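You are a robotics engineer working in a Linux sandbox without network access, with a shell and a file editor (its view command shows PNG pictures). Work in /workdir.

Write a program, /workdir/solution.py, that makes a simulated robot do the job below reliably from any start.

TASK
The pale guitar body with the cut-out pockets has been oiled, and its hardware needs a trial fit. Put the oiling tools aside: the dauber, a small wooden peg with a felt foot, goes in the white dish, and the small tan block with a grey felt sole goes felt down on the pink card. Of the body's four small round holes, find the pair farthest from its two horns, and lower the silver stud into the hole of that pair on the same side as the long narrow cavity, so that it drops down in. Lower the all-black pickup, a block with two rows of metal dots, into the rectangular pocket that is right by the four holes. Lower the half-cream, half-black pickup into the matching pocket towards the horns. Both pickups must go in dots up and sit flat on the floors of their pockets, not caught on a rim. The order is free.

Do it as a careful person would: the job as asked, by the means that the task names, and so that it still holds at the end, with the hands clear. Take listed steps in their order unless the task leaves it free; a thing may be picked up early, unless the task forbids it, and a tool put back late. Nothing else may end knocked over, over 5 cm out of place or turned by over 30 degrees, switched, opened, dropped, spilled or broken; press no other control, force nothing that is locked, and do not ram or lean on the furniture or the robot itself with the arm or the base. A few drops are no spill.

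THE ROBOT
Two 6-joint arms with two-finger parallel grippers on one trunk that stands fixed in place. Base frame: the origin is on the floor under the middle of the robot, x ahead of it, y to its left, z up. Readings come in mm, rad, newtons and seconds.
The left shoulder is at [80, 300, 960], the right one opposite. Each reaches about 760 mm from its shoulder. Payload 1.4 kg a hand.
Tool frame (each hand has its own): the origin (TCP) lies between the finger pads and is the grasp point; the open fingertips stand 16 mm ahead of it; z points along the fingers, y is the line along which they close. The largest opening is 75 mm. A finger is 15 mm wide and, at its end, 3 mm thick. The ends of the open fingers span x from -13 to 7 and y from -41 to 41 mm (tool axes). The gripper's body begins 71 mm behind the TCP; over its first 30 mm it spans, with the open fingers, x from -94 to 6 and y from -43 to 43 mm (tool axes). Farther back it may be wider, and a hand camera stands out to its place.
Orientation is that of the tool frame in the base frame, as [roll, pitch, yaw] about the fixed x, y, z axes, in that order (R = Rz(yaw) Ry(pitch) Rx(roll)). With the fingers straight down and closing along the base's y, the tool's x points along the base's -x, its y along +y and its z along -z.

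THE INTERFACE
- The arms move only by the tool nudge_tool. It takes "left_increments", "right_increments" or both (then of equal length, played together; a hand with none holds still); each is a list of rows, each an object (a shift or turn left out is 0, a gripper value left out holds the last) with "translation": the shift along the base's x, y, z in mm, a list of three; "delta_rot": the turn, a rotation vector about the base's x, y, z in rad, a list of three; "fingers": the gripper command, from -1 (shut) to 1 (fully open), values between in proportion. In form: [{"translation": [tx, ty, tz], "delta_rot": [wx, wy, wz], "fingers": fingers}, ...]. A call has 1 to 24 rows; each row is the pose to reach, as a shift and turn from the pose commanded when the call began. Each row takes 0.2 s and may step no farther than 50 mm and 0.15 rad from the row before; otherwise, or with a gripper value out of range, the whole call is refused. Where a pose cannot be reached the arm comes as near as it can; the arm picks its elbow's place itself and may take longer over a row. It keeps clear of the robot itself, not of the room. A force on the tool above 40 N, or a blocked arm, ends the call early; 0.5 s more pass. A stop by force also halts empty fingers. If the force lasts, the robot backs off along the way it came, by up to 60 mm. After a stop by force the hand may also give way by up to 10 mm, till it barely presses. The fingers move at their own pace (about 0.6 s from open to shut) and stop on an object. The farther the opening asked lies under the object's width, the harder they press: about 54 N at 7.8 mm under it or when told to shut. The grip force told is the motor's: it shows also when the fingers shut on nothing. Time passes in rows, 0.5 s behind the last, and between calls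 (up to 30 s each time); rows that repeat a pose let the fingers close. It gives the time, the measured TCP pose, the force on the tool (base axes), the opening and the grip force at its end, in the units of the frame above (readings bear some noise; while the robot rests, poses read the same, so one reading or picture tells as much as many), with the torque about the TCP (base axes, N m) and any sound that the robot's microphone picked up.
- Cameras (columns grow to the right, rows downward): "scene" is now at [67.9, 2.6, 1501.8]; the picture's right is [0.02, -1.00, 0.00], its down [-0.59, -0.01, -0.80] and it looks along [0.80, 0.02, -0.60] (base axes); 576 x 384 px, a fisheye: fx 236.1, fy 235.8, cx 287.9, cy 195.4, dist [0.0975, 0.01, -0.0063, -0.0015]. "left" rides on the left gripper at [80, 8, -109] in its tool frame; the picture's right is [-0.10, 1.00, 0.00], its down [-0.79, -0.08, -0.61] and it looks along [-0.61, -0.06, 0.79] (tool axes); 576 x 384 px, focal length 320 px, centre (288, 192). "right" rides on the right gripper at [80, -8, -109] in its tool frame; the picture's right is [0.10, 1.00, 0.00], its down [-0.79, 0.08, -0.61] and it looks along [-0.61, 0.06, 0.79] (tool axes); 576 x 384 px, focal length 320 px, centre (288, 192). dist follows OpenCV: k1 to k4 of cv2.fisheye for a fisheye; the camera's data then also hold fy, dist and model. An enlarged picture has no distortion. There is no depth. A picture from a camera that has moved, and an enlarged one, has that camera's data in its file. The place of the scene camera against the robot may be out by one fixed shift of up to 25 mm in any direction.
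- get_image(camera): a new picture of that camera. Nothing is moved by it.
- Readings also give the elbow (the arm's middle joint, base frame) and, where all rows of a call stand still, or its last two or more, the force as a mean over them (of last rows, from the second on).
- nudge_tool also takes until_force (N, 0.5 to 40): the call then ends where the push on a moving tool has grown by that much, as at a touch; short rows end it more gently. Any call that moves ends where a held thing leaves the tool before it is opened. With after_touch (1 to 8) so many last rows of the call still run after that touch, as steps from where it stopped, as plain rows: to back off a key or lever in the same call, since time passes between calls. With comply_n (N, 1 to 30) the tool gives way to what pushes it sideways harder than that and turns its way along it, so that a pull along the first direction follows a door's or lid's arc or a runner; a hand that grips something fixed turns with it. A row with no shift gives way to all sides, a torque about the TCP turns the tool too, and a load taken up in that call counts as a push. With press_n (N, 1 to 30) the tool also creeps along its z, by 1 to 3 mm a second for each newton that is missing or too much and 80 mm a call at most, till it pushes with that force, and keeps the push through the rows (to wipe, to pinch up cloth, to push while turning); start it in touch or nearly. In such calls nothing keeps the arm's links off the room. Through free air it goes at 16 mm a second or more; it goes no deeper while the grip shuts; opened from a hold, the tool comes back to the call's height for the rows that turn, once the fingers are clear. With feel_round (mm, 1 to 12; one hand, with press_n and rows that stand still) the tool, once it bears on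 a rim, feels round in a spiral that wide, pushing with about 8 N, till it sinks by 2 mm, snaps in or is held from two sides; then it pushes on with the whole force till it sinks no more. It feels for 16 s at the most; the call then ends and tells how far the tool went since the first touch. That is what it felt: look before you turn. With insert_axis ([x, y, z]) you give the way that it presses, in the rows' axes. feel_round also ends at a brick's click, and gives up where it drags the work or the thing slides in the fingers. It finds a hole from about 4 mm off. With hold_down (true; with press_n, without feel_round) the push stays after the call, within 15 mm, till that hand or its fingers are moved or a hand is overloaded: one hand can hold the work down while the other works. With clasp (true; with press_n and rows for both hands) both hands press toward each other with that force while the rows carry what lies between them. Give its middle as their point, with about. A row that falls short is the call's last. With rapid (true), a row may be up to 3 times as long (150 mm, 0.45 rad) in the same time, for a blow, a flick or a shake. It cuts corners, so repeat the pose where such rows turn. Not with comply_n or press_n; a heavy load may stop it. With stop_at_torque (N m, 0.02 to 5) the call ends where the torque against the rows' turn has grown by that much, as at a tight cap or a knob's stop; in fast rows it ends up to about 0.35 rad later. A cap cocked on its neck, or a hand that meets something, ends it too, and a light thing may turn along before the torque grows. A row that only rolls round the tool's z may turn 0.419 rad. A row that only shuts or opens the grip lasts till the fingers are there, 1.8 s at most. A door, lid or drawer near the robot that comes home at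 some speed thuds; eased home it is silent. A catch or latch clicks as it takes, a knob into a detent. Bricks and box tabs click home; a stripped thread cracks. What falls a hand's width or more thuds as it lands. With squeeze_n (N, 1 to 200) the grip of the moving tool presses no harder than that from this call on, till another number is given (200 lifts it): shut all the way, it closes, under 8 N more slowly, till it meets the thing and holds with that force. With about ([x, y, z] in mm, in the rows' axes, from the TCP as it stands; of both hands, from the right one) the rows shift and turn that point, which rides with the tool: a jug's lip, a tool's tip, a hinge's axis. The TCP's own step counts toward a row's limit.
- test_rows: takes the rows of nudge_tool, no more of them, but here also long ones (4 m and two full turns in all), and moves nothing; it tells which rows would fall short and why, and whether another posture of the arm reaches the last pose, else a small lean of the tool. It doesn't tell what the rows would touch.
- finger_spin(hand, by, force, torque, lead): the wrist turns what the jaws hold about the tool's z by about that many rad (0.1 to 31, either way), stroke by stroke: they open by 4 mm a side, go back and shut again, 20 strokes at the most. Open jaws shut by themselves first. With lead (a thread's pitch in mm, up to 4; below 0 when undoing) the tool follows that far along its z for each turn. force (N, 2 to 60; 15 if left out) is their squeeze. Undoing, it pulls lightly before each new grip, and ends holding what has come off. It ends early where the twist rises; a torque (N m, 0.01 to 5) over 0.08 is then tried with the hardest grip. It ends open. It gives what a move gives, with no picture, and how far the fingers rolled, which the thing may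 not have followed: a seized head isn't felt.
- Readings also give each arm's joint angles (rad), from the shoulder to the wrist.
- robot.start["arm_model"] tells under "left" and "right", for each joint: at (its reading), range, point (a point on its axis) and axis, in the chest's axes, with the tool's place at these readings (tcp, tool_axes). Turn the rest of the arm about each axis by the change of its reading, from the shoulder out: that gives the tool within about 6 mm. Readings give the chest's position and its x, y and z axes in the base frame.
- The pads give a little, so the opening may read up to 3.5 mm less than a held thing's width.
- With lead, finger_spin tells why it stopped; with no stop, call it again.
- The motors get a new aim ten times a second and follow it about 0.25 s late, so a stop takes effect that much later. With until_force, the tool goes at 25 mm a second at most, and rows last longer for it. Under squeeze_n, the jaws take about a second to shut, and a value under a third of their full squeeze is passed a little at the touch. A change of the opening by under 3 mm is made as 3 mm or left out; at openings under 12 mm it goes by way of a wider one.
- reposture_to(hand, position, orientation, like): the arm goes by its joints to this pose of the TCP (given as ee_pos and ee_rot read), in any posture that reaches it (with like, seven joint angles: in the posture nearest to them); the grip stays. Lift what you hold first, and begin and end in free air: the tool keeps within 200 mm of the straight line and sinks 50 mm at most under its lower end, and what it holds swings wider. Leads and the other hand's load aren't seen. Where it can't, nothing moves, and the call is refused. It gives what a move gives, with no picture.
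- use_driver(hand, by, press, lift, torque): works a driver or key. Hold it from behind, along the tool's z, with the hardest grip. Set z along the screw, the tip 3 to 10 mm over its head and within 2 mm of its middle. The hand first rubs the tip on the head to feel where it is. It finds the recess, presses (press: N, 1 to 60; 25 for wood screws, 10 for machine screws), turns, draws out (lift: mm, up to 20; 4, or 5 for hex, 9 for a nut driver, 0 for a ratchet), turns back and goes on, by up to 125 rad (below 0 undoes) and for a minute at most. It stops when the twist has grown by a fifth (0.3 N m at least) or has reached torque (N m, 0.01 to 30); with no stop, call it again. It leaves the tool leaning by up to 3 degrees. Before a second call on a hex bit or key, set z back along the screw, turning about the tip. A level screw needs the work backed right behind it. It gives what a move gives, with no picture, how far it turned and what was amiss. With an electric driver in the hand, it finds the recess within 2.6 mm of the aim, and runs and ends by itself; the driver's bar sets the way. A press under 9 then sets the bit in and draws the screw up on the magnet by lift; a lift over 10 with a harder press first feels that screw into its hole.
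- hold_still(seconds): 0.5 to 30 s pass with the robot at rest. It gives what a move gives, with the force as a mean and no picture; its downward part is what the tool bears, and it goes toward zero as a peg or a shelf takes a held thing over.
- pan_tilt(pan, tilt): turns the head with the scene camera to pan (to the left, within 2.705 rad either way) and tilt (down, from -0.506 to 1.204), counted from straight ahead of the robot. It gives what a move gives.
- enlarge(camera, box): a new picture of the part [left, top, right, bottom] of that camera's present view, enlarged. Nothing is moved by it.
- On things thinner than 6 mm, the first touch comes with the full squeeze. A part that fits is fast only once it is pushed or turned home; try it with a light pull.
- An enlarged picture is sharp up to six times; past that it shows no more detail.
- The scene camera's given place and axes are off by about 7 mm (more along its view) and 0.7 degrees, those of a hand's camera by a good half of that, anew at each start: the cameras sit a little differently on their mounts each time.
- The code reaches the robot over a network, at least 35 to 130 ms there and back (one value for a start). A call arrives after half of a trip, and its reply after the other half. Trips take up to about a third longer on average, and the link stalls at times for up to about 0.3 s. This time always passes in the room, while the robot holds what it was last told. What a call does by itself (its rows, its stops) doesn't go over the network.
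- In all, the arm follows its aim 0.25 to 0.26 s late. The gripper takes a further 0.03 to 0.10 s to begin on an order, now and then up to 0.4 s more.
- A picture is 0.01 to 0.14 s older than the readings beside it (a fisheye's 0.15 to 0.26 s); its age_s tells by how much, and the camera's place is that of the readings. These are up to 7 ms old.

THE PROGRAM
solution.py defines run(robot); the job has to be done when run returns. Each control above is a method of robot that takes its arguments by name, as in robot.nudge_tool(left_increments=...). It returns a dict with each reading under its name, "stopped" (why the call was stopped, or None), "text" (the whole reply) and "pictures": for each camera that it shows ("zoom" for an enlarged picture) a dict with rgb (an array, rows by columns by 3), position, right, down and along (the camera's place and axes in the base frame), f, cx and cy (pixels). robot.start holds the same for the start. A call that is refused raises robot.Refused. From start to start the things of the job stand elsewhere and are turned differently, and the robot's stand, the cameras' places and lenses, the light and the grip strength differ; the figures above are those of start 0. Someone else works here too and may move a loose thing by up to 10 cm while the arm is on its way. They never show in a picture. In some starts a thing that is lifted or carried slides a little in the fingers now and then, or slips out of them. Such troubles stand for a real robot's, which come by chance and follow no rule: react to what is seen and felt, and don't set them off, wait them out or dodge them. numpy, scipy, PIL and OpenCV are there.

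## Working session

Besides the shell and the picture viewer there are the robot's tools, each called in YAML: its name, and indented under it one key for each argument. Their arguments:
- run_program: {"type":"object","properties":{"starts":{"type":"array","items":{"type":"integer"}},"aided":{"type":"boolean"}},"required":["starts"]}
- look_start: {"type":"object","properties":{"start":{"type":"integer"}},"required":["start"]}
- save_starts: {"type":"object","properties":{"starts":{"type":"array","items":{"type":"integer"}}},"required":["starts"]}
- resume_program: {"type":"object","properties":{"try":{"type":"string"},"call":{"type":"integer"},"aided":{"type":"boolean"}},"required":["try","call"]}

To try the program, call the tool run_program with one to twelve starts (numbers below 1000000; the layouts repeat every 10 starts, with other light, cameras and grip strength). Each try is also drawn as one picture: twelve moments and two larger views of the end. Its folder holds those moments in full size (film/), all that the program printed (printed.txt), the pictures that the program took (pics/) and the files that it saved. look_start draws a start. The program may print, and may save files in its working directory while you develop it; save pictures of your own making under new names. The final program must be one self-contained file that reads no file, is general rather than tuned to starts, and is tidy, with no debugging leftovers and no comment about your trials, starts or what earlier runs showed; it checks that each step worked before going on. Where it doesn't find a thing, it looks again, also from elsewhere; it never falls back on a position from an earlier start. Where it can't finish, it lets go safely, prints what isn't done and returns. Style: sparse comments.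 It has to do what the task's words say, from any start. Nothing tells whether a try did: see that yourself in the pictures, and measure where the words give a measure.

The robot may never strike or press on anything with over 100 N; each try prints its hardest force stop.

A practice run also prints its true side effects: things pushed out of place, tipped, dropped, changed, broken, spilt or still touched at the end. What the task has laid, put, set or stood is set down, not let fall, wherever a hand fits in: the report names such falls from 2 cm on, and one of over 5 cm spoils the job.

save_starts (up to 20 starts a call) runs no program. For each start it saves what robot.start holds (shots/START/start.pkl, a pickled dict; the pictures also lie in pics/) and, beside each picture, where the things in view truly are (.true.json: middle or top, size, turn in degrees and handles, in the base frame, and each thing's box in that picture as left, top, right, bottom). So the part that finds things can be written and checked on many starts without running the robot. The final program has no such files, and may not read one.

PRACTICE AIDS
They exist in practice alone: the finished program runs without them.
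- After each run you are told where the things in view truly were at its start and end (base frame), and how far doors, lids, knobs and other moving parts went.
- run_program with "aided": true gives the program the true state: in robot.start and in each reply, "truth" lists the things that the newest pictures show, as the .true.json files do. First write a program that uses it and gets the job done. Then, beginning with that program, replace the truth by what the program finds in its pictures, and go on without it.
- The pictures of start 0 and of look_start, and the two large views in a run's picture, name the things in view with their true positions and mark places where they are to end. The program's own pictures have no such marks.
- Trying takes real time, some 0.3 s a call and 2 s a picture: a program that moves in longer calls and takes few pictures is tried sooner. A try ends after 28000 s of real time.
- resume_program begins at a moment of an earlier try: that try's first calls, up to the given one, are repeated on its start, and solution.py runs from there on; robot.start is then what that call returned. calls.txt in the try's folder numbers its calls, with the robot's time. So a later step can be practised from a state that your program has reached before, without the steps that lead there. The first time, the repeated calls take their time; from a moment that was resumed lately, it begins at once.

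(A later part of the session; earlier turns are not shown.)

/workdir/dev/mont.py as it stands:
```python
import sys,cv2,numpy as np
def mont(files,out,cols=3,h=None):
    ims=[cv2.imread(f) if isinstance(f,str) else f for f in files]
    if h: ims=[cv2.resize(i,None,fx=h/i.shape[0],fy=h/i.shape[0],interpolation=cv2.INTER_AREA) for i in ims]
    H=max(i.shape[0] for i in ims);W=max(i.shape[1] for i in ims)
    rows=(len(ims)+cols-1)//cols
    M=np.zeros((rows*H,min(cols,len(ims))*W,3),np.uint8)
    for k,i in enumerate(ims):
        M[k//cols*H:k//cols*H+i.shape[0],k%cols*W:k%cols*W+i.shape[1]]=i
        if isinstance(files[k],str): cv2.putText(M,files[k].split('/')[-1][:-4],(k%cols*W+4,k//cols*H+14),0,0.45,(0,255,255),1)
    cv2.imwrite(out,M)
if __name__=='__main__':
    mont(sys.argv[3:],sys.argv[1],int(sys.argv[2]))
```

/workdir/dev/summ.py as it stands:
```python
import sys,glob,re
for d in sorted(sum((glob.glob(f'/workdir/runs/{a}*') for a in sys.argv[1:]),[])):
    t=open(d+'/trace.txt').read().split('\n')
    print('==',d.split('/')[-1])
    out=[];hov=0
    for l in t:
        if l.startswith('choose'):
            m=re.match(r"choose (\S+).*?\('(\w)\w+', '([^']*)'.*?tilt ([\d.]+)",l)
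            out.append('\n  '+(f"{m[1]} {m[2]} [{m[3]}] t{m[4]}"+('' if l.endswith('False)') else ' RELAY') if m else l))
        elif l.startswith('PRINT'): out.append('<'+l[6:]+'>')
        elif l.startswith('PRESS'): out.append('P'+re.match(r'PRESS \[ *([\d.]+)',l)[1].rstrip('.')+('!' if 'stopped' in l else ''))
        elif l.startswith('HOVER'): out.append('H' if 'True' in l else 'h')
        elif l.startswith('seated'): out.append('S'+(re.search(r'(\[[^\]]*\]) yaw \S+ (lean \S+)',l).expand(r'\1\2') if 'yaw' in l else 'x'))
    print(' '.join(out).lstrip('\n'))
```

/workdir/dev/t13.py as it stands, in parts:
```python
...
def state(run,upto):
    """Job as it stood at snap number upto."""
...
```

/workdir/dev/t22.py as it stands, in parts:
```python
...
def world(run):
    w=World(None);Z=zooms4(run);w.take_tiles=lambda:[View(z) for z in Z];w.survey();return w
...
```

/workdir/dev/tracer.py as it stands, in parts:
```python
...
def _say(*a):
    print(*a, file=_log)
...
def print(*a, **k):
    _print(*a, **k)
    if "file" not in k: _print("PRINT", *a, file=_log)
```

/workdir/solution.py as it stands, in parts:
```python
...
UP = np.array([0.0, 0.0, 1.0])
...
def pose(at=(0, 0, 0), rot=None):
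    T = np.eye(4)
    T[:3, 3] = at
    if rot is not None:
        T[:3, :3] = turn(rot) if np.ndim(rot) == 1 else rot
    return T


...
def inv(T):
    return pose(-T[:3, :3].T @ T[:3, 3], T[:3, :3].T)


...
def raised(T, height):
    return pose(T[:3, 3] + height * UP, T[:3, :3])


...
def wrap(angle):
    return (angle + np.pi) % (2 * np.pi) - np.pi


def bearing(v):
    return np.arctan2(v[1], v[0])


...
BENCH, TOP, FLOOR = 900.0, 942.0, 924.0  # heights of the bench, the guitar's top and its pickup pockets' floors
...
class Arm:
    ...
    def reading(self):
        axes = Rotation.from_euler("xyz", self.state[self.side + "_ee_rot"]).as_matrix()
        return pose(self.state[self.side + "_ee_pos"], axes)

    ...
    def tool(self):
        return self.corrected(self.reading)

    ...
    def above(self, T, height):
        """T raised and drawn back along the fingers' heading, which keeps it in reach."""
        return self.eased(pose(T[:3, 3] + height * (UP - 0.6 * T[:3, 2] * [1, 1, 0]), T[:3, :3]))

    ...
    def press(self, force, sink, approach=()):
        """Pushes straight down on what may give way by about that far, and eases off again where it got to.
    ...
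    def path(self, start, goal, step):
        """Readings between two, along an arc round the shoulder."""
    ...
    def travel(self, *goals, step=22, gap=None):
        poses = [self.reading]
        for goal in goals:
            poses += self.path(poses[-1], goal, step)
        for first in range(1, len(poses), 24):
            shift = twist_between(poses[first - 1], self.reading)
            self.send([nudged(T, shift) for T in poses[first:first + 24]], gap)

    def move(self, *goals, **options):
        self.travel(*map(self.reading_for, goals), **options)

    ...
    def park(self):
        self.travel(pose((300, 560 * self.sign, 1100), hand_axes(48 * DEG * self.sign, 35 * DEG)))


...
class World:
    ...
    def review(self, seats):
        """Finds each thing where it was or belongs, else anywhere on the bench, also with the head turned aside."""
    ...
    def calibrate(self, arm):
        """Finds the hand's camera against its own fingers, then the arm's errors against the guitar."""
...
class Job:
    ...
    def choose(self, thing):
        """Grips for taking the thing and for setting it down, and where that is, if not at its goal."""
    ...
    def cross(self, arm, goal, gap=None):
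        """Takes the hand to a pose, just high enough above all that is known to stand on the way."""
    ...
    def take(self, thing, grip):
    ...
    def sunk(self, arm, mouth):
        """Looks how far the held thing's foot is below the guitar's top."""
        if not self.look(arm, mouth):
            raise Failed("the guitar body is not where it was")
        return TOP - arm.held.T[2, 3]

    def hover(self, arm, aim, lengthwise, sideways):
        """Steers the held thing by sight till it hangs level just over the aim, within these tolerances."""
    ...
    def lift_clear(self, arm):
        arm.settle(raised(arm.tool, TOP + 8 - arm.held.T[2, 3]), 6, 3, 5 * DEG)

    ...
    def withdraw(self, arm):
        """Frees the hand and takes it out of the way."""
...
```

run_program:
  starts: [75,76,77,78,79,80,81,82]

```text
start 75: the program ran to its end; ended at 469 s after 412 calls; force stops 0; side effects: none; picture: runs/043_start75/film.png
truly, at the start (base frame, mm): bridge stud middle [550.0, -250.0, 918.0], turned -90.0 degrees; lower tailpiece hole top [522.0, 28.0, 916.0], turned -15.0 degrees; felt oil dauber middle [564.0, -163.0, 943.0], turned -90.0 degrees; felt waxing block middle [530.0, 140.0, 958.0], turned -90.0 degrees; build card middle [439.0, 428.0, 901.0], turned 177.0 degrees; black pickup middle [468.0, 315.0, 910.0], turned 127.0 degrees; bridge pickup pocket top [563.0, -55.0, 924.0], turned -90.0 degrees; cream striped pickup middle [460.0, -270.0, 910.0], turned -90.0 degrees; neck pickup pocket top [564.0, -153.0, 924.0], turned -90.0 degrees; tool drawer middle [600.0, 370.0, 740.0], slid to 0.0 (shut 0.0, open 360.0); hardware drawer middle [600.0, -410.0, 740.0], slid to 0.0 (shut 0.0, open 360.0); guitar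 body middle [569.0, -56.0, 921.0], turned -90.0 degrees; drilled stud holder middle [705.0, -400.0, 911.0], turned -108.0 degrees; clamp drawer middle [600.0, -20.0, 740.0], slid to 0.0 (shut 0.0, open 360.0)
truly, at the end (base frame, mm): bridge stud middle [522.0, 28.0, 934.0], turned -60.0 degrees; lower tailpiece hole top [522.0, 28.0, 916.0], turned -15.0 degrees; felt oil dauber middle [593.0, -430.0, 936.0], turned -118.0 degrees; white oil dish middle [591.0, -431.0, 918.0], turned -79.0 degrees; felt waxing block middle [438.0, 427.0, 918.0], turned -2.0 degrees; build card middle [439.0, 428.0, 901.0], turned 177.0 degrees; black pickup middle [564.0, -56.0, 934.0], turned 91.0 degrees; bridge pickup pocket top [563.0, -55.0, 924.0], turned -90.0 degrees; cream striped pickup middle [568.0, -155.0, 934.0], turned -89.0 degrees; neck pickup pocket top [564.0, -153.0, 924.0], turned -90.0 degrees
truly, parts that move: tool drawer slides from 0 (shut) to 360 (open) mm: 0 at the start, 0 to 0 on the way, 0 at the end; hardware drawer slides from 0 (shut) to 360 (open) mm: 0 at the start, 0 to 0 on the way, 0 at the end; clamp drawer slides from 0 (shut) to 360 (open) mm: 0 at the start, 0 to 0 on the way, 0 at the end; maple board middle fret slides from 0 (shut) to 2 (open) mm: 0 at the start, 0 to 0 on the way, 0 at the end; bench scale tare button slides from 0 (shut) to 2 (open) mm: -0 at the start, -0 to -0 on the way, -0 at the end
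Everything is in place.

start 76: the program ran to its end; ended at 444 s after 387 calls; force stops 0; side effects: none; picture: runs/043_start76/film.png
truly, at the start (base frame, mm): lower tailpiece hole top [572.0, -22.0, 916.0], turned -15.0 degrees; felt oil dauber middle [614.0, -213.0, 943.0], turned -90.0 degrees; felt waxing block middle [580.0, 90.0, 958.0], turned -90.0 degrees; build card middle [633.0, 349.0, 901.0], turned 88.0 degrees; black pickup middle [686.0, 230.0, 910.0], turned -19.0 degrees; bridge pickup pocket top [613.0, -105.0, 924.0], turned -90.0 degrees; neck pickup pocket top [614.0, -203.0, 924.0], turned -90.0 degrees; tool drawer middle [650.0, 320.0, 740.0], slid to 0.0 (shut 0.0, open 360.0); hardware drawer middle [650.0, -460.0, 740.0], slid to 0.0 (shut 0.0, open 360.0); guitar body middle [619.0, -106.0, 921.0], turned -90.0 degrees; clamp drawer middle [650.0, -70.0, 740.0], slid to 0.0 (shut 0.0, open 360.0); drilled stud holder middle [755.0, -450.0, 911.0], turned -108.0 degrees; wooden mallet middle [762.0, 455.0, 930.0], turned 88.0 degrees
truly, at the end (base frame, mm): bridge stud middle [572.0, -22.0, 934.0], turned -62.0 degrees; lower tailpiece hole top [572.0, -22.0, 916.0], turned -15.0 degrees; felt oil dauber middle [636.0, -383.0, 936.0], turned -107.0 degrees; white oil dish middle [636.0, -383.0, 918.0], turned -77.0 degrees; felt waxing block middle [635.0, 349.0, 918.0], turned -92.0 degrees; build card middle [633.0, 349.0, 901.0], turned 88.0 degrees; black pickup middle [613.0, -104.0, 934.0], turned -89.0 degrees; bridge pickup pocket top [613.0, -105.0, 924.0], turned -90.0 degrees; cream striped pickup middle [618.0, -204.0, 934.0], turned -89.0 degrees; neck pickup pocket top [614.0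, -203.0, 924.0], turned -90.0 degrees
truly, parts that move: tool drawer slides from 0 (shut) to 360 (open) mm: 0 at the start, 0 to 0 on the way, 0 at the end; hardware drawer slides from 0 (shut) to 360 (open) mm: 0 at the start, 0 to 0 on the way, 0 at the end; clamp drawer slides from 0 (shut) to 360 (open) mm: 0 at the start, 0 to 0 on the way, 0 at the end; rosewood board middle fret slides from 0 (shut) to 2 (open) mm: 0 at the start, 0 to 0 on the way, 0 at the end; bench scale tare button slides from 0 (shut) to 2 (open) mm: -0 at the start, -0 to -0 on the way, -0 at the end
Everything is in place.

start 77: the program ran to its end; ended at 486 s after 407 calls; force stops 0; side effects: none; picture: runs/043_start77/film.png
truly, at the start (base frame, mm): lower tailpiece hole top [522.0, 28.0, 916.0], turned -15.0 degrees; felt oil dauber middle [564.0, -163.0, 943.0], turned -90.0 degrees; white oil dish middle [497.0, -395.0, 918.0], turned -118.0 degrees; felt waxing block middle [530.0, 140.0, 958.0], turned -90.0 degrees; build card middle [482.0, 449.0, 901.0], turned 67.0 degrees; black pickup middle [612.0, 243.0, 910.0], turned 103.0 degrees; bridge pickup pocket top [563.0, -55.0, 924.0], turned -90.0 degrees; cream striped pickup middle [460.0, -270.0, 910.0], turned -90.0 degrees; neck pickup pocket top [564.0, -153.0, 924.0], turned -90.0 degrees; tool drawer middle [600.0, 370.0, 740.0], slid to 0.0 (shut 0.0, open 360.0); hardware drawer middle [600.0, -410.0, 740.0], slid to 0.0 (shut 0.0, open 360.0); guitar body middle [569.0, -56.0, 921.0], turned -90.0 degrees; drilled stud holder middle [705.0, -400.0, 911.0], turned -108.0 degrees; clamp drawer middle [600.0, -20.0, 740.0], slid to 0.0 (shut 0.0, open 360.0)
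truly, at the end (base frame, mm): bridge stud middle [522.0, 28.0, 934.0], turned -59.0 degrees; lower tailpiece hole top [522.0, 28.0, 916.0], turned -15.0 degrees; felt oil dauber middle [499.0, -395.0, 936.0], turned -113.0 degrees; white oil dish middle [497.0, -395.0, 918.0], turned -118.0 degrees; felt waxing block middle [481.0, 450.0, 918.0], turned -112.0 degrees; build card middle [482.0, 449.0, 901.0], turned 67.0 degrees; black pickup middle [564.0, -53.0, 934.0], turned 92.0 degrees; bridge pickup pocket top [563.0, -55.0, 924.0], turned -90.0 degrees; cream striped pickup middle [566.0, -155.0, 934.0], turned -88.0 degrees; neck pickup pocket top [564.0, -153.0, 924.0], turned -90.0 degrees
truly, parts that move: tool drawer slides from 0 (shut) to 360 (open) mm: 0 at the start, 0 to 0 on the way, 0 at the end; hardware drawer slides from 0 (shut) to 360 (open) mm: 0 at the start, 0 to 0 on the way, 0 at the end; clamp drawer slides from 0 (shut) to 360 (open) mm: 0 at the start, 0 to 0 on the way, 0 at the end; maple board middle fret slides from 0 (shut) to 2 (open) mm: 0 at the start, 0 to 0 on the way, 0 at the end; rosewood board middle fret slides from 0 (shut) to 2 (open) mm: 0 at the start, 0 to 0 on the way, 0 at the end; bench scale tare button slides from 0 (shut) to 2 (open) mm: -0 at the start, -0 to -0 on the way, -0 at the end
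Everything is in place.

start 78: the program ran to its end; ended at 396 s after 316 calls; force stops 0; side effects: none; picture: runs/043_start78/film.png
truly, at the start (base frame, mm): bridge stud middle [550.0, -200.0, 918.0], turned -90.0 degrees; lower tailpiece hole top [522.0, 78.0, 916.0], turned -15.0 degrees; felt oil dauber middle [564.0, -113.0, 943.0], turned -90.0 degrees; white oil dish middle [584.0, -450.0, 918.0], turned 3.0 degrees; felt waxing block middle [530.0, 190.0, 958.0], turned -90.0 degrees; build card middle [447.0, 302.0, 901.0], turned 76.0 degrees; black pickup middle [559.0, 351.0, 910.0], turned 31.0 degrees; bridge pickup pocket top [563.0, -5.0, 924.0], turned -90.0 degrees; cream striped pickup middle [460.0, -220.0, 910.0], turned -90.0 degrees; neck pickup pocket top [564.0, -103.0, 924.0], turned -90.0 degrees; hardware drawer middle [600.0, -360.0, 740.0], slid to 0.0 (shut 0.0, open 360.0); tool drawer middle [600.0, 420.0, 740.0], slid to 0.0 (shut 0.0, open 360.0); guitar body middle [569.0, -6.0, 921.0], turned -90.0 degrees; drilled stud holder middle [705.0, -350.0, 911.0], turned -108.0 degrees; clamp drawer middle [600.0, 30.0, 740.0], slid to 0.0 (shut 0.0, open 360.0)
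truly, at the end (base frame, mm): bridge stud middle [522.0, 78.0, 934.0], turned -63.0 degrees; lower tailpiece hole top [522.0, 78.0, 916.0], turned -15.0 degrees; felt oil dauber middle [586.0, -449.0, 936.0], turned -125.0 degrees; white oil dish middle [584.0, -450.0, 918.0], turned 3.0 degrees; felt waxing block middle [448.0, 302.0, 918.0], turned -104.0 degrees; build card middle [447.0, 302.0, 901.0], turned 76.0 degrees; black pickup middle [563.0, -4.0, 934.0], turned 91.0 degrees; bridge pickup pocket top [563.0, -5.0, 924.0], turned -90.0 degrees; cream striped pickup middle [566.0, -104.0, 934.0], turned -88.0 degrees; neck pickup pocket top [564.0, -103.0, 924.0], turned -90.0 degrees; wooden mallet middle [712.0, 555.0, 930.0], turned 88.0 degrees
truly, parts that move: hardware drawer slides from 0 (shut) to 360 (open) mm: 0 at the start, 0 to 0 on the way, 0 at the end; tool drawer slides from 0 (shut) to 360 (open) mm: 0 at the start, 0 to 0 on the way, 0 at the end; clamp drawer slides from 0 (shut) to 360 (open) mm: 0 at the start, 0 to 0 on the way, 0 at the end; maple board middle fret slides from 0 (shut) to 2 (open) mm: 0 at the start, 0 to 0 on the way, 0 at the end; rosewood board middle fret slides from 0 (shut) to 2 (open) mm: 0 at the start, 0 to 0 on the way, 0 at the end; bench scale tare button slides from 0 (shut) to 2 (open) mm: -0 at the start, -0 to -0 on the way, -0 at the end
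Everything is in place.

start 79: the program ran to its end; ended at 407 s after 342 calls; force stops 0; side effects: none; picture: runs/043_start79/film.png
truly, at the start (base frame, mm): bridge stud middle [550.0, -250.0, 918.0], turned -90.0 degrees; lower tailpiece hole top [522.0, 28.0, 916.0], turned -15.0 degrees; felt oil dauber middle [564.0, -163.0, 943.0], turned -90.0 degrees; white oil dish middle [547.0, -370.0, 918.0], turned -52.0 degrees; felt waxing block middle [530.0, 140.0, 958.0], turned -90.0 degrees; build card middle [447.0, 485.0, 901.0], turned -134.0 degrees; black pickup middle [469.0, 287.0, 910.0], turned -159.0 degrees; bridge pickup pocket top [563.0, -55.0, 924.0], turned -90.0 degrees; cream striped pickup middle [460.0, -270.0, 910.0], turned -90.0 degrees; neck pickup pocket top [564.0, -153.0, 924.0], turned -90.0 degrees; tool drawer middle [600.0, 370.0, 740.0], slid to 0.0 (shut 0.0, open 360.0); hardware drawer middle [600.0, -410.0, 740.0], slid to 0.0 (shut 0.0, open 360.0); guitar body middle [569.0, -56.0, 921.0], turned -90.0 degrees; drilled stud holder middle [705.0, -400.0, 911.0], turned -108.0 degrees; clamp drawer middle [600.0, -20.0, 740.0], slid to 0.0 (shut 0.0, open 360.0)
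truly, at the end (base frame, mm): bridge stud middle [522.0, 28.0, 934.0], turned -61.0 degrees; lower tailpiece hole top [522.0, 28.0, 916.0], turned -15.0 degrees; felt oil dauber middle [549.0, -370.0, 936.0], turned -113.0 degrees; white oil dish middle [547.0, -370.0, 918.0], turned -52.0 degrees; felt waxing block middle [447.0, 486.0, 918.0], turned -133.0 degrees; build card middle [447.0, 485.0, 901.0], turned -134.0 degrees; black pickup middle [566.0, -54.0, 934.0], turned -89.0 degrees; bridge pickup pocket top [563.0, -55.0, 924.0], turned -90.0 degrees; cream striped pickup middle [566.0, -155.0, 934.0], turned -89.0 degrees; neck pickup pocket top [564.0, -153.0, 924.0], turned -90.0 degrees
truly, parts that move: tool drawer slides from 0 (shut) to 360 (open) mm: 0 at the start, 0 to 0 on the way, 0 at the end; hardware drawer slides from 0 (shut) to 360 (open) mm: 0 at the start, 0 to 0 on the way, 0 at the end; clamp drawer slides from 0 (shut) to 360 (open) mm: 0 at the start, 0 to 0 on the way, 0 at the end; maple board middle fret slides from 0 (shut) to 2 (open) mm: 0 at the start, 0 to 0 on the way, 0 at the end; rosewood board middle fret slides from 0 (shut) to 2 (open) mm: 0 at the start, 0 to 0 on the way, 0 at the end; bench scale tare button slides from 0 (shut) to 2 (open) mm: -0 at the start, -0 to -0 on the way, -0 at the end
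Everything is in place.

start 80: the program ran to its end; ended at 515 s after 412 calls; force stops 0; side effects: none; picture: runs/043_start80/film.png
truly, at the start (base frame, mm): bridge stud middle [600.0, -250.0, 918.0], turned -90.0 degrees; lower tailpiece hole top [572.0, 28.0, 916.0], turned -15.0 degrees; felt oil dauber middle [614.0, -163.0, 943.0], turned -90.0 degrees; white oil dish middle [670.0, -356.0, 918.0], turned 178.0 degrees; felt waxing block middle [580.0, 140.0, 958.0], turned -90.0 degrees; build card middle [491.0, 444.0, 901.0], turned -108.0 degrees; black pickup middle [562.0, 267.0, 910.0], turned 22.0 degrees; bridge pickup pocket top [613.0, -55.0, 924.0], turned -90.0 degrees; cream striped pickup middle [510.0, -270.0, 910.0], turned -90.0 degrees; neck pickup pocket top [614.0, -153.0, 924.0], turned -90.0 degrees; tool drawer middle [650.0, 370.0, 740.0], slid to 0.0 (shut 0.0, open 360.0); hardware drawer middle [650.0, -410.0, 740.0], slid to 0.0 (shut 0.0, open 360.0); drilled stud holder middle [755.0, -400.0, 911.0], turned -108.0 degrees; guitar body middle [619.0, -56.0, 921.0], turned -90.0 degrees; clamp drawer middle [650.0, -20.0, 740.0], slid to 0.0 (shut 0.0, open 360.0)
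truly, at the end (base frame, mm): bridge stud middle [572.0, 28.0, 934.0], turned -62.0 degrees; lower tailpiece hole top [572.0, 28.0, 916.0], turned -15.0 degrees; felt oil dauber middle [671.0, -357.0, 936.0], turned -109.0 degrees; white oil dish middle [670.0, -356.0, 918.0], turned 178.0 degrees; felt waxing block middle [493.0, 444.0, 918.0], turned -109.0 degrees; build card middle [492.0, 445.0, 901.0], turned -108.0 degrees; black pickup middle [615.0, -57.0, 934.0], turned 92.0 degrees; bridge pickup pocket top [613.0, -55.0, 924.0], turned -90.0 degrees; cream striped pickup middle [615.0, -155.0, 934.0], turned -89.0 degrees; neck pickup pocket top [614.0, -153.0, 924.0], turned -90.0 degrees
truly, parts that move: tool drawer slides from 0 (shut) to 360 (open) mm: 0 at the start, 0 to 0 on the way, 0 at the end; hardware drawer slides from 0 (shut) to 360 (open) mm: 0 at the start, 0 to 0 on the way, 0 at the end; clamp drawer slides from 0 (shut) to 360 (open) mm: 0 at the start, 0 to 0 on the way, 0 at the end; maple board middle fret slides from 0 (shut) to 2 (open) mm: 0 at the start, 0 to 0 on the way, 0 at the end; rosewood board middle fret slides from 0 (shut) to 2 (open) mm: 0 at the start, 0 to 0 on the way, 0 at the end; bench scale tare button slides from 0 (shut) to 2 (open) mm: -0 at the start, -0 to -0 on the way, -0 at the end
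Everything is in place.

start 81: the program ran to its end; ended at 478 s after 423 calls; force stops 0; side effects: none; picture: runs/043_start81/film.png
truly, at the start (base frame, mm): bridge stud middle [550.0, -250.0, 918.0], turned -90.0 degrees; lower tailpiece hole top [522.0, 28.0, 916.0], turned -15.0 degrees; felt oil dauber middle [564.0, -163.0, 943.0], turned -90.0 degrees; felt waxing block middle [530.0, 140.0, 958.0], turned -90.0 degrees; build card middle [460.0, 447.0, 901.0], turned 138.0 degrees; black pickup middle [567.0, 328.0, 910.0], turned -121.0 degrees; bridge pickup pocket top [563.0, -55.0, 924.0], turned -90.0 degrees; cream striped pickup middle [460.0, -270.0, 910.0], turned -90.0 degrees; neck pickup pocket top [564.0, -153.0, 924.0], turned -90.0 degrees; tool drawer middle [600.0, 370.0, 740.0], slid to 0.0 (shut 0.0, open 360.0); hardware drawer middle [600.0, -410.0, 740.0], slid to 0.0 (shut 0.0, open 360.0); guitar body middle [569.0, -56.0, 921.0], turned -90.0 degrees; drilled stud holder middle [705.0, -400.0, 911.0], turned -108.0 degrees; clamp drawer middle [600.0, -20.0, 740.0], slid to 0.0 (shut 0.0, open 360.0)
truly, at the end (base frame, mm): bridge stud middle [522.0, 28.0, 934.0], turned -60.0 degrees; lower tailpiece hole top [522.0, 28.0, 916.0], turned -15.0 degrees; felt oil dauber middle [504.0, -419.0, 936.0], turned -120.0 degrees; white oil dish middle [501.0, -419.0, 918.0], turned 48.0 degrees; felt waxing block middle [462.0, 449.0, 918.0], turned -42.0 degrees; build card middle [460.0, 447.0, 901.0], turned 138.0 degrees; black pickup middle [564.0, -55.0, 934.0], turned -88.0 degrees; bridge pickup pocket top [563.0, -55.0, 924.0], turned -90.0 degrees; cream striped pickup middle [566.0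, -154.0, 934.0], turned -89.0 degrees; neck pickup pocket top [564.0, -153.0, 924.0], turned -90.0 degrees
truly, parts that move: tool drawer slides from 0 (shut) to 360 (open) mm: 0 at the start, 0 to 0 on the way, 0 at the end; hardware drawer slides from 0 (shut) to 360 (open) mm: 0 at the start, 0 to 0 on the way, 0 at the end; clamp drawer slides from 0 (shut) to 360 (open) mm: 0 at the start, 0 to 0 on the way, 0 at the end; maple board middle fret slides from 0 (shut) to 2 (open) mm: 0 at the start, 0 to 0 on the way, 0 at the end; rosewood board middle fret slides from 0 (shut) to 2 (open) mm: 0 at the start, 0 to 0 on the way, 0 at the end; bench scale tare button slides from 0 (shut) to 2 (open) mm: -0 at the start, -0 to -0 on the way, -0 at the end
the felt block is not where it was
Everything is in place.

start 82: the program ran to its end; ended at 922 s after 671 calls; force stops 0; side effects: none; picture: runs/043_start82/film.png
truly, at the start (base frame, mm): lower tailpiece hole top [522.0, 28.0, 916.0], turned -15.0 degrees; felt oil dauber middle [564.0, -163.0, 943.0], turned -90.0 degrees; felt waxing block middle [530.0, 140.0, 958.0], turned -90.0 degrees; black pickup middle [474.0, 311.0, 910.0], turned -49.0 degrees; bridge pickup pocket top [563.0, -55.0, 924.0], turned -90.0 degrees; cream striped pickup middle [460.0, -270.0, 910.0], turned -90.0 degrees; neck pickup pocket top [564.0, -153.0, 924.0], turned -90.0 degrees; tool drawer middle [600.0, 370.0, 740.0], slid to 0.0 (shut 0.0, open 360.0); hardware drawer middle [600.0, -410.0, 740.0], slid to 0.0 (shut 0.0, open 360.0); guitar body middle [569.0, -56.0, 921.0], turned -90.0 degrees; drilled stud holder middle [705.0, -400.0, 911.0], turned -108.0 degrees; clamp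 drawer middle [600.0, -20.0, 740.0], slid to 0.0 (shut 0.0, open 360.0)
truly, at the end (base frame, mm): bridge stud middle [522.0, 28.0, 934.0], turned -68.0 degrees; lower tailpiece hole top [522.0, 28.0, 916.0], turned -15.0 degrees; felt oil dauber middle [539.0, -420.0, 936.0], turned -118.0 degrees; white oil dish middle [538.0, -420.0, 918.0], turned -34.0 degrees; felt waxing block middle [541.0, 438.0, 918.0], turned -58.0 degrees; build card middle [542.0, 436.0, 901.0], turned -59.0 degrees; black pickup middle [562.0, -54.0, 934.0], turned -88.0 degrees; bridge pickup pocket top [563.0, -55.0, 924.0], turned -90.0 degrees; cream striped pickup middle [565.0, -153.0, 934.0], turned -89.0 degrees; neck pickup pocket top [564.0, -153.0, 924.0], turned -90.0 degrees; wooden mallet middle [712.0, 505.0, 930.0], turned 88.0 degrees
truly, parts that move: tool drawer slides from 0 (shut) to 360 (open) mm: 0 at the start, 0 to 0 on the way, 0 at the end; hardware drawer slides from 0 (shut) to 360 (open) mm: 0 at the start, 0 to 0 on the way, 0 at the end; clamp drawer slides from 0 (shut) to 360 (open) mm: 0 at the start, 0 to 0 on the way, 0 at the end; maple board middle fret slides from 0 (shut) to 2 (open) mm: 0 at the start, 0 to 0 on the way, 0 at the end; rosewood board middle fret slides from 0 (shut) to 2 (open) mm: 0 at the start, 0 to 0 on the way, 0 at the end; bench scale tare button slides from 0 (shut) to 2 (open) mm: -0 at the start, -0 to -0 on the way, -0 at the end
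the stud does not go into its hole
Everything is in place.
```

```bash
cd /workdir/dev; python3 summ.py 043; grep -E "LOOK stud|PRESS|HOVER|choose stud|PRINT" ../runs/043_start82/trace.txt | cut -c1-150 | grep -B2 -A1 "^PRESS" | grep -v -e HOVER -e '^--' | cut -c1-90 | head -70
```

```text
== 043_start75
  dauber r [0.0 0.0] t35.0 
  felt l [0.0 0.6] t32.5 
  cream r [0.0 0.0] t30.0 H S[ -3.6 -97.7 -16.5]lean 0.7 
  black l [0.2 0.3] t30.0 RELAY 
  black r [0.1 0.1] t40.0 H S[ -4.5   0.7 -17.5]lean 0.4 
  stud r [0.1 0.1] t40.0 H P8 P11 
  stud l [0.1 0.0] t40.0 P10 P12 P12 P13 S[-48.   86.4 -24.2]lean 0.6 
  stud l [0.6 0.0] t37.5 P10 S[-47.8  86.2 -24.6]lean 0.4 <Everything is in place.>
== 043_start76
  dauber r [0.1 0.1] t40.0 
  felt l [0.1 0.1] t40.0 
  cream r [0.0 0.0] t35.0 H S[ -4.1 -97.3 -16.4]lean 0.7 
  black l [0.7 0.7] t47.5 RELAY 
  black r [0.1 0.1] t42.5 H S[ -6.8   2.4 -17.1]lean 0.5 
  stud r [0.1 0.1] t42.5 H P8 P11 
  stud r [0.1 0.0] t40.0 P10 P12 P12 S[-46.9  84.3 -25. ]lean 0.8 <Everything is in place.>
== 043_start77
  dauber r [0.0 0.0] t35.0 
  felt l [0.0 0.2] t30.0 
  cream r [0.0 0.0] t35.0 H S[ -6.  -97.9 -16.6]lean 0.7 
  black l [0.1 0.3] t35.0 RELAY 
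  black r [0.2 0.2] t45.0 H S[ -4.9   3.4 -17.2]lean 0.5 
  stud r [0.1 0.1] t45.0 H P8 P11 
  stud l [0.0 0.0] t35.0 P10 P12 P12 P13 P13 P14 S[-48.7  85.2 -23.4]lean 1.8 
  stud l [0.4 0.0] t35.0 P10 P12 S[-48.   85.3 -25. ]lean 1.9 <Everything is in place.>
== 043_start78
  dauber r [0.0 0.0] t35.0 
  felt l [0.0 0.0] t30.0 
  cream r [0.0 0.1] t35.0 H S[ -5.9 -96.9 -16.5]lean 0.7 
  black l [0.7 0.3] t45.0 H S[ -5.    2.4 -18. ]lean 0.7 
  stud r [0.1 0.2] t45.0 H P8 P11 
  stud l [0.0 0.0] t30.0 P10 P12 P12 S[-47.4  85.  -24.8]lean 0.6 <Everything is in place.>
== 043_start79
  dauber r [0.0 0.0] t30.0 
  felt l [0.0 0.6] t30.0 
  cream r [0.0 0.0] t30.0 H S[ -5.6 -98.1 -16.4]lean 0.8 
  black l [0.6 0.2] t30.0 RELAY 
  black r [0.1 0.1] t40.0 H S[ -4.1   2.4 -16.9]lean 0.7 
  stud r [0.1 0.1] t40.0 H P8 P11 
  stud l [0.0 0.0] t35.0 P10 P12 P12 S[-47.2  84.6 -24.8]lean 0.6 <Everything is in place.>
== 043_start80
  dauber r [0.2 0.2] t50.0 
  felt l [0.1 0.2] t37.5 
  cream r [0.1 0.1] t42.5 H S[ -6.2 -98.3 -16.9]lean 0.8 
  black l [0.5 0.3] t37.5 RELAY 
  black r [0.3 0.3] t50.0 H S[ -5.5  -0.8 -17.1]lean 0.8 
  stud r [0.2 0.2] t50.0 H P8 P11! 
  stud l [0.1 0.0] t42.5 P10 P12 P12 P13 P13 P14! S[-45.2  84.  -21.6]lean 0.3 
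  stud l [0.1 0.0] t42.5 P10 P12 S[-46.4  84.8 -25.1]lean 0.3 <Everything is in place.>
== 043_start81
  dauber r [0.0 0.0] t30.0 
  felt l [0.0 0.1] t30.0 <the felt block is not where it was> 
  felt l [0.4 0.4] t32.5 
  cream r [0.0 0.0] t30.0 H S[ -5.8 -96.8 -16.4]lean 0.7 
  black l [0.1 0.3] t30.0 RELAY 
  black r [0.1 0.1] t40.0 h H S[ -4.4   1.9 -17.9]lean 1.1 
  stud r [0.1 0.1] t40.0 H P8 P11 
  stud l [0.0 0.0] t37.5 P10 P12 S[-47.2  85.5 -25.1]lean 0.9 <Everything is in place.>
== 043_start82
  dauber r [0.0 0.0] t30.0 
  felt l [0.0 0.0] t30.0 
  cream r [0.0 0.0] t30.0 h H S[ -6.5 -96.5 -16.3]lean 0.6 
  black l [0.5 0.7] t52.5 H H S[ -6.    2.9 -17.8]lean 0.7 
  stud r [0.1 0.1] t40.0 H P8 h P8 H P8 H P8 H P8 H P8 H P8 H P8 H P8 H P8 <the stud does not go into its hole> 
  stud r [0.4 0.4] t40.0 H P8 P11 
  stud l [0.0 0.0] t32.5 P10 P12 P12 P13 P13 P14 S[-47.1  85.2 -25. ]lean 0.7 <Everything is in place.>
LOOK stud along -0.54 across -0.27 over 1.45 rot [ 0.  -0.4 -0.1] elev 27 slide [-0.2 -0.1
PRESS [8 3] F [-4.1, -2.3, -2.8]  
LOOK stud along -0.07 across -0.59 over -1.17 rot [ 0.1 -0.2  0.1] elev 27 slide [-0.5 -0.
LOOK stud along 2.02 across -0.59 over 1.09 rot [ 0.2 -0.  -0.3] elev 27 slide [-1.2  0.  
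PRESS [8 3] F [-5.4, -4.2, -4.2]  
LOOK stud along 0.90 across -1.68 over 1.65 rot [ 0.2 -0.2 -0.4] elev 27 slide [-2.4  0.1 
LOOK stud along -0.28 across 0.48 over 3.73 rot [ 0.4 -0.3 -0.4] elev 27 slide [-2.5  0.1 
PRESS [8 3] F [4.2, 3.7, 2.4]  
LOOK stud along -0.59 across 1.45 over 1.89 rot [ 0.7 -0.3 -0.2] elev 26 slide [-2.2  0.1 
LOOK stud along -0.52 across 0.13 over 1.09 rot [ 0.6  0.2 -0.4] elev 27 slide [-1.3  0.  
PRESS [8 3] F [-3.5, -1.9, -3.1]  
LOOK stud along 5.51 across -0.81 over 1.07 rot [ 1.3 -0.5 -0.2] elev 26 slide [-1.6  0.  
LOOK stud along -1.03 across -0.18 over 1.77 rot [-0.1  0.7 -0.1] elev 28 slide [-1.5  0. 
PRESS [8 3] F [6.9, 5.5, 2.2]  
LOOK stud along 0.94 across 0.25 over 1.49 rot [ 0.3  0.5 -0. ] elev 27 slide [-1.4  0.   
LOOK stud along -0.39 across 0.54 over 2.90 rot [-0.1  1.2 -0. ] elev 28 slide [-1.4  0.  
PRESS [8 3] F [5.2, 3.7, 2.1]  
LOOK stud along -0.07 across 0.87 over 1.14 rot [ 0.2  0.8 -0. ] elev 28 slide [-1.3  0.  
LOOK stud along -0.27 across -0.59 over 2.32 rot [-0.1  1.  -0.2] elev 28 slide [-1.3  0. 
PRESS [8 3] F [0.5, 0.9, -1.0]  
LOOK stud along 2.12 across 0.65 over 6.08 rot [ 0.4  0.6 -0.1] elev 28 slide [-1.4  0.   
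LOOK stud along -0.73 across -0.37 over 3.24 rot [0.5 0.5 0.2] elev 28 slide [-0.9  0.  -0
PRESS [8 3] F [-2.5, -1.2, -1.4]  
LOOK stud along -0.80 across -2.10 over 1.63 rot [0.4 0.7 0.2] elev 28 slide [-1. -0. -0. 
LOOK stud along 0.60 across 0.59 over 2.26 rot [ 0.1  0.9 -0. ] elev 28 slide [-0.9  0.  -
PRESS [8 3] F [0.0, 0.7, 0.7]  
LOOK stud along 0.47 across 1.29 over 1.95 rot [0.2 0.8 0.1] elev 28 slide [-0.9 -0.  -0.2
LOOK stud along 1.11 across 0.34 over 1.12 rot [0.2 0.2 0. ] elev 28 slide [-0.8 -0.  -0.3
PRESS [8 3] F [-9.1, -6.4, -4.1]  
LOOK stud along 2.58 across -0.97 over 2.87 rot [0.4 0.1 0.1] elev 27 slide [-0.8 -0.  -0.
LOOK stud along -0.33 across 0.63 over 4.84 rot [-0.8  0.4  0.1] elev 28 slide [-0.3 -0.  
PRESS [8 3] F [-0.4, 1.1, -1.0]  
LOOK stud along -0.22 across -0.09 over -2.28 rot [-0.7  0.5  0.2] elev 28 slide [ 0.  -0.
PRESS [11  4] F [-5.7, -2.6, -2.6]  
LOOK stud along 0.02 across -0.61 over -8.48 rot [-0.6  0.6  0.3] elev 28 slide [-0.2 -0. 
choose stud ('left', '0.0 0.0', '[-50.8  87.6  36. ] head -30.4 tilt 32.5 roll -0.0', None
PRESS [10  6] F [-7.6, 4.9, -1.1]  
LOOK stud along 0.73 across 0.59 over -2.99 rot [-0.6 -0.1  0.3] elev 34 slide [-0.8 -0.  
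PRESS [12  6] F [-5.5, 2.3, 0.3]  
LOOK stud along 0.05 across -0.39 over -3.05 rot [ 0.2  0.  -0.1] elev 34 slide [-0.7 -0. 
PRESS [12  6] F [-10.2, 5.4, -0.7]  
LOOK stud along -0.04 across -0.19 over -2.26 rot [ 0.3 -0.2  0.1] elev 34 slide [-0.7 -0.
PRESS [13  6] F [-7.2, 4.0, -0.4]  
LOOK stud along -0.32 across 0.75 over -4.83 rot [ 0.3  0.2 -0.2] elev 35 slide [-0.5  0. 
PRESS [13.   4.4] F [5.2, -2.9, 0.3]  
LOOK stud along -0.08 across -0.45 over -3.49 rot [ 0.2 -0.1  0.2] elev 35 slide [-0.6 -0.
PRESS [14.   0.9] F [4.7, -3.3, 0.5]  
LOOK stud along 0.26 across -0.12 over -0.40 rot [-0.4 -0.1 -0.1] elev 35 slide [-0.6  0. 
```

```bash
cd /workdir/dev; wc -l exp1[3-7].py expc.py ex.py; cat exp17.py | head -90; cat lib.py | head -60; grep -h TRUE ../runs/*/trace.txt | head -5
```

```text
   22 exp13.py
    9 exp14.py
   28 exp15.py
   43 exp16.py
   43 exp17.py
   21 expc.py
   54 ex.py
  220 total
def run(robot):
    job=Job(robot);world=job.world
    for arm in job.arms:
        arm.travel(pose(arm.reading[:3, 3] + [-15, 0, 110], arm.reading[:3, :3]));arm.park()
    thing=job.stud
    for _ in range(3):
        world.review(job.seats)
        pick,place,spot=job.choose(thing);arm=pick.arm
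        if not arm.calibrated: world.calibrate(arm)
        try: job.take(thing,pick);break
        except Failed: arm.move(arm.above(arm.tool,60));arm.park()
    goal=job.goal(thing);goal=goal@pose(rot=wrap(bearing((place.tool @ arm.hold)[:, 0]) - bearing(goal[:, 0]))*UP)
    mouth=raised(goal,26)
    job.cross(arm,arm.above(mouth@inv(arm.hold),18))
    left=arm.tool[:3,1];ahead=np.cross(left,UP)
    variants={'R1':('R',0.6,3.5,8),'R2':('R',1.2,5,10),'T1':('T',0.6,3,8),'T2':('T',1.2,4.5,10)}
    res={k:[] for k in variants}
    rng=np.random.default_rng(1)
    for rep in range(5):
      for name,(kind,F,A,rows) in variants.items():
        fast,slow=(ahead,left) if kind=='R' else (left,ahead)
        o=rng.uniform(-1,1,2)*[1,0.5]
        job.hover(arm,pose(-2.7*slow+(0.5+o[0])*ahead+o[1]*left)@mouth,1.5,0.7)
        m=thing.T[:3,3]-mouth[:3,3]
        low=raised(arm.reading,-m[2]-0.5)
        way=[(nudged(arm.reading,s*twist_between(arm.reading,low)),0) for s in (.33,.67,1,1)]+[(low,F/2),(low,F)]
        passes=13;N=int((passes-0.5)*rows) if kind=='T' else passes*rows
        for k in range(1,N+1):
            tri=np.arcsin(np.sin(np.pi*k/rows))*2/np.pi
            way.append((pose(slow*6.7*k/N+fast*A*tri)@low,F))
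        way+=[way[-1]]*2
        poses,forces=zip(*way)
        aims,arm.slack=arm.aims(list(poses));lead=twist_between(poses[-1],aims[-1])
        aims=[arm.reading,*map(arm.loaded,aims,forces)]
        for first in range(1,len(aims),24):
            arm.command(aims[first-1],aims[first:first+24])
        sunk=job.sunk(arm,mouth);e=thing.T[:3,3]-mouth[:3,3]
        _say('TRIAL',name,'from %.1f %.1f %.1f to %.1f %.1f sunk %.1f'%(m@ahead,m@left,m[2],e@ahead,e@left,sunk), 'lean %.1f'%(lean_of(thing.T)/DEG),arm.state['stopped'] or '')
        res[name].append(int(abs(e@left)<1 and abs(e@ahead-0.6)<2.2))
        rest=nudged(arm.reading,lead)
        arm.command(aims[-1],[arm.loaded(rest,s*F) for s in (.6,.3,0)])
        job.lift_clear(arm)
    print(res)
import glob,sys,pickle
sys.path.insert(0,'/workdir/dev')
for f in sorted(glob.glob('/workdir/dev/parts/*.py')): exec(compile(open(f).read(),f,'exec'))
from mont import mont
np.set_printoptions(precision=2,suppress=True,linewidth=200)
def draw(view,edges,im=None,colour=(0,0,255),n=0):
    im=view.rgb[...,::-1].copy() if im is None else im
    for u,nn in zip(edges.pixels,edges.normals):
        cv2.circle(im,tuple((u*16).astype(int)),10,colour,-1,cv2.LINE_AA,4)
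        if n: cv2.line(im,tuple((u*16).astype(int)),tuple(((u+n*nn)*16).astype(int)),colour,1,cv2.LINE_AA,4)
    return im
import json,os
from PIL import Image
def load(path):
    p=json.load(open(path[:-4]+'.json'));p['rgb']=np.array(Image.open(path).convert('RGB'));return p
def zooms(run): return [load(f) for f in sorted(glob.glob(f'/workdir/runs/{run}/pics/*_zoom.png'))]
TRUTH=pickle.load(open('/workdir/dev/truth.pkl','rb'))

def _view(v):
    _,png,f,c,told,hid=v
    view=View(dict(rgb=cv2.imdecode(np.frombuffer(png,np.uint8),1),f=f,cx=c[0]+.5,cy=c[1]+.5,position=told[:3,3],right=told[:3,0],down=told[:3,1],along=told[:3,2]))
    view.hidden=cv2.imdecode(np.frombuffer(hid,np.uint8),0);return view
def snap(path):
    d=pickle.load(open(path,'rb'));w=World(None);w.guitar,w.eye_errors[0.0]=d["guitar"],d["eye_error"]
    T={t.name:t for t in w.things}
    for n,x in d['things'].items(): T[n].T=x
    def un(v):
        if isinstance(v,list): return [un(x) for x in v]
        if isinstance(v,tuple) and v and isinstance(v[0],str):
            if v[0]=='view': return _view(v)
            if v[0]=='thing': return T[v[1]]
            if v[0]=='arm':
                a=Arm.__new__(Arm);a.side=v[1];a.sign=1 if v[1]=='left' else -1;a.shoulder=np.array([60.,300*a.sign,960]);a.state=v[3];a.play=0.;a.calibrated=True;a.slack=np.zeros(6)
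                for k,x in v[2].items(): setattr(a,k,un(x))
                return a
        return v
    return d['name'],w,un(d['args']),d['kw']
LAST=[]
_fit0=fit
def fit(views, model, place, prior, reaches, shift=None, start=None):
    r=_fit0(views, model, place, prior, reaches, shift, start);LAST[:]=[views,model,place(r.x),r,place(np.zeros(len(r.x)))];return r
def overlay(k=0,scale=1,crop=None):
    views,model,T,r,T0=LAST;v=views[k];e=model(v,T)
    im=cv2.resize(v.rgb[...,::-1],None,fx=scale,fy=scale,interpolation=cv2.INTER_CUBIC)
    if len(e.points)>2:
        sc=v.f/apply(T,e.points)[:,2];miss,con=e.search(max(2,round(.7*np.median(sc))))
        ok=(con>1.2)&(np.abs(miss)<np.maximum(1.3,.5*sc))
        for u,o in zip(e.pixels,ok): cv2.circle(im,tuple((((u+.5)*scale-.5)*16).astype(int)),14,(0,200,0) if o else (0,0,255),-1,cv2.LINE_AA,4)
    if crop:
        lo=np.maximum((e.pixels.min(0)-15)*scale,0).astype(int);hi=((e.pixels.max(0)+15)*scale).astype(int);im=im[lo[1]:hi[1],lo[0]:hi[0]]
    return im
TRUE [('bridge stud', [515.0, 21.0, 971.0], 1), ('lower tailpiece hole', [522.0, 28.0, 916.0], None)]
TRUE [('bridge stud', [520.0, 24.0, 966.0], 0), ('lower tailpiece hole', [522.0, 28.0, 916.0], None)]
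TRUE [('bridge stud', [520.0, 25.0, 965.0], 1), ('lower tailpiece hole', [522.0, 28.0, 916.0], None)]
TRUE [('bridge stud', [520.0, 26.0, 963.0], 0), ('lower tailpiece hole', [522.0, 28.0, 916.0], None)]
TRUE [('bridge stud', [520.0, 26.0, 963.0], 0), ('lower tailpiece hole', [522.0, 28.0, 916.0], None)]
```

```bash
cd /workdir/dev; cat > exp18.py <<'EOF'
def true_stud(robot, side):
    t = robot.get_image(camera=side).get("truth")
    if isinstance(t, dict): t = sum((v if isinstance(v, list) else [v] for v in t.values()), [])
    d = {x["name"]: np.array(x.get("centre") or x.get("top"), float) for x in t}
    if "bridge stud" not in d or "lower tailpiece hole" not in d: return np.full(3, np.nan)
    return d["bridge stud"] - d["lower tailpiece hole"] - [0, 0, 44.2]

def run(robot):
    job=Job(robot);world=job.world
    for arm in job.arms:
        arm.travel(pose(arm.reading[:3, 3] + [-15, 0, 110], arm.reading[:3, :3]));arm.park()
    thing=job.stud
    for _ in range(3):
        world.review(job.seats)
        pick,place,spot=job.choose(thing);arm=pick.arm
        if not arm.calibrated: world.calibrate(arm)
        try: job.take(thing,pick);break
        except Failed: arm.move(arm.above(arm.tool,60));arm.park()
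    goal=job.goal(thing);goal=goal@pose(rot=wrap(bearing((place.tool @ arm.hold)[:, 0]) - bearing(goal[:, 0]))*UP)
    mouth=raised(goal,26)
    job.cross(arm,arm.above(mouth@inv(arm.hold),18))
    left=arm.tool[:3,1];ahead=np.cross(left,UP);B=np.array([ahead,left,UP])
    rows = np.arange(-2, 109)
    weave = (np.outer(np.interp(rows, (0, 104, 108), (0, 6.7, 3.4)), ahead)
             + np.outer(np.interp(rows, np.r_[0, 4:104:8, 104], np.r_[0, 3.2 * (-1) ** np.arange(13), 0]), left))
    cmd=arm.command; watch=[False]
    def command(*a,**k):
        cmd(*a,**k)
        if watch[0]: _say('   DURING', B@true_stud(robot,arm.side), 'read', B@(arm.reading[:3,3]-watch[1][:3,3]), 'F', B@arm.state[arm.side+'_contact_force'])
    arm.command=command
    res={}
    for rep in range(4):
      for deeper in (0.5,2.0,4.0):
        job.hover(arm, pose(-2.4 * ahead) @ mouth, 1.5, 0.7)
        _say('TRIAL',deeper,'est',B@(thing.T-mouth)[:3,3],'true',B@true_stud(robot,arm.side))
        touching = raised(arm.reading, TOP - deeper - thing.T[2, 3])
        descent = [(T, 0) for T in arm.path(arm.reading, touching, 2)]
        watch[:]=[True,touching]
        arm.press(8, 3, descent + [(pose(shift) @ touching, 0.7) for shift in weave])
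        watch[0]=False
        job.sunk(arm,mouth);t=B@true_stud(robot,arm.side)
        _say('   AFTER est',B@(thing.T-mouth)[:3,3],'true',t)
        res.setdefault(deeper,[]).append(int(t[2]<-0.7))
        job.lift_clear(arm)
    print(res)
    job.withdraw(arm)
EOF
cat parts/*.py tracer.py exp18.py > ../solution.py
```

```text
(no output)
```

run_program:
  starts: [82,62]
  aided: true

```text
start 82: the program ran to its end; ended at 610 s after 495 calls; force stops 0; side effects: none; picture: runs/044_start82/film.png
truly, at the start (base frame, mm): lower tailpiece hole top [522.0, 28.0, 916.0], turned -15.0 degrees; felt oil dauber middle [564.0, -163.0, 943.0], turned -90.0 degrees; felt waxing block middle [530.0, 140.0, 958.0], turned -90.0 degrees; black pickup middle [474.0, 311.0, 910.0], turned -49.0 degrees; bridge pickup pocket top [563.0, -55.0, 924.0], turned -90.0 degrees; cream striped pickup middle [460.0, -270.0, 910.0], turned -90.0 degrees; neck pickup pocket top [564.0, -153.0, 924.0], turned -90.0 degrees; tool drawer middle [600.0, 370.0, 740.0], slid to 0.0 (shut 0.0, open 360.0); hardware drawer middle [600.0, -410.0, 740.0], slid to 0.0 (shut 0.0, open 360.0); guitar body middle [569.0, -56.0, 921.0], turned -90.0 degrees; drilled stud holder middle [705.0, -400.0, 911.0], turned -108.0 degrees; clamp drawer middle [600.0, -20.0, 740.0], slid to 0.0 (shut 0.0, open 360.0)
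truly, at the end (base frame, mm): bridge stud middle [555.0, -246.0, 918.0], turned -98.0 degrees; lower tailpiece hole top [522.0, 28.0, 916.0], turned -15.0 degrees; felt oil dauber middle [564.0, -163.0, 943.0], turned -90.0 degrees; white oil dish middle [538.0, -420.0, 918.0], turned -34.0 degrees; felt waxing block middle [530.0, 140.0, 958.0], turned -90.0 degrees; build card middle [542.0, 436.0, 901.0], turned -59.0 degrees; black pickup middle [474.0, 311.0, 910.0], turned -49.0 degrees; bridge pickup pocket top [563.0, -55.0, 924.0], turned -90.0 degrees; cream striped pickup middle [460.0, -270.0, 910.0], turned -90.0 degrees; neck pickup pocket top [564.0, -153.0, 924.0], turned -90.0 degrees; wooden mallet middle [712.0, 505.0, 930.0], turned 88.0 degrees
truly, parts that move: tool drawer slides from 0 (shut) to 360 (open) mm: 0 at the start, 0 to 0 on the way, 0 at the end; hardware drawer slides from 0 (shut) to 360 (open) mm: 0 at the start, 0 to 0 on the way, 0 at the end; clamp drawer slides from 0 (shut) to 360 (open) mm: 0 at the start, 0 to 0 on the way, 0 at the end
{0.5: [0, 0, 0, 0], 2.0: [1, 1, 0, 0], 4.0: [0, 1, 1, 1]}

start 62: the program ran to its end; ended at 589 s after 476 calls; force stops 0; side effects: none; picture: runs/044_start62/film.png
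truly, at the start (base frame, mm): bridge stud middle [550.0, -250.0, 918.0], turned -90.0 degrees; lower tailpiece hole top [522.0, 28.0, 916.0], turned -15.0 degrees; felt oil dauber middle [564.0, -163.0, 943.0], turned -90.0 degrees; felt waxing block middle [530.0, 140.0, 958.0], turned -90.0 degrees; build card middle [542.0, 436.0, 901.0], turned -59.0 degrees; black pickup middle [474.0, 311.0, 910.0], turned -49.0 degrees; bridge pickup pocket top [563.0, -55.0, 924.0], turned -90.0 degrees; cream striped pickup middle [460.0, -270.0, 910.0], turned -90.0 degrees; neck pickup pocket top [564.0, -153.0, 924.0], turned -90.0 degrees; tool drawer middle [600.0, 370.0, 740.0], slid to 0.0 (shut 0.0, open 360.0); hardware drawer middle [600.0, -410.0, 740.0], slid to 0.0 (shut 0.0, open 360.0); guitar body middle [569.0, -56.0, 921.0], turned -90.0 degrees; drilled stud holder middle [705.0, -400.0, 911.0], turned -108.0 degrees; clamp drawer middle [600.0, -20.0, 740.0], slid to 0.0 (shut 0.0, open 360.0)
truly, at the end (base frame, mm): bridge stud middle [555.0, -249.0, 918.0], turned -98.0 degrees; lower tailpiece hole top [521.0, 28.0, 916.0], turned -15.0 degrees; felt oil dauber middle [564.0, -163.0, 943.0], turned -90.0 degrees; white oil dish middle [538.0, -420.0, 918.0], turned -34.0 degrees; felt waxing block middle [530.0, 140.0, 958.0], turned -90.0 degrees; build card middle [542.0, 436.0, 901.0], turned -59.0 degrees; black pickup middle [474.0, 311.0, 910.0], turned -49.0 degrees; bridge pickup pocket top [563.0, -55.0, 924.0], turned -90.0 degrees; cream striped pickup middle [460.0, -270.0, 910.0], turned -90.0 degrees; neck pickup pocket top [564.0, -153.0, 924.0], turned -90.0 degrees; wooden mallet middle [712.0, 505.0, 930.0], turned 88.0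 degrees
truly, parts that move: tool drawer slides from 0 (shut) to 360 (open) mm: 0 at the start, 0 to 0 on the way, 0 at the end; hardware drawer slides from 0 (shut) to 360 (open) mm: 0 at the start, 0 to 0 on the way, 0 at the end; clamp drawer slides from 0 (shut) to 360 (open) mm: 0 at the start, 0 to 0 on the way, 0 at the end
{0.5: [1, 0, 1, 0], 2.0: [0, 1, 1, 1], 4.0: [1, 1, 0, 1]}
```

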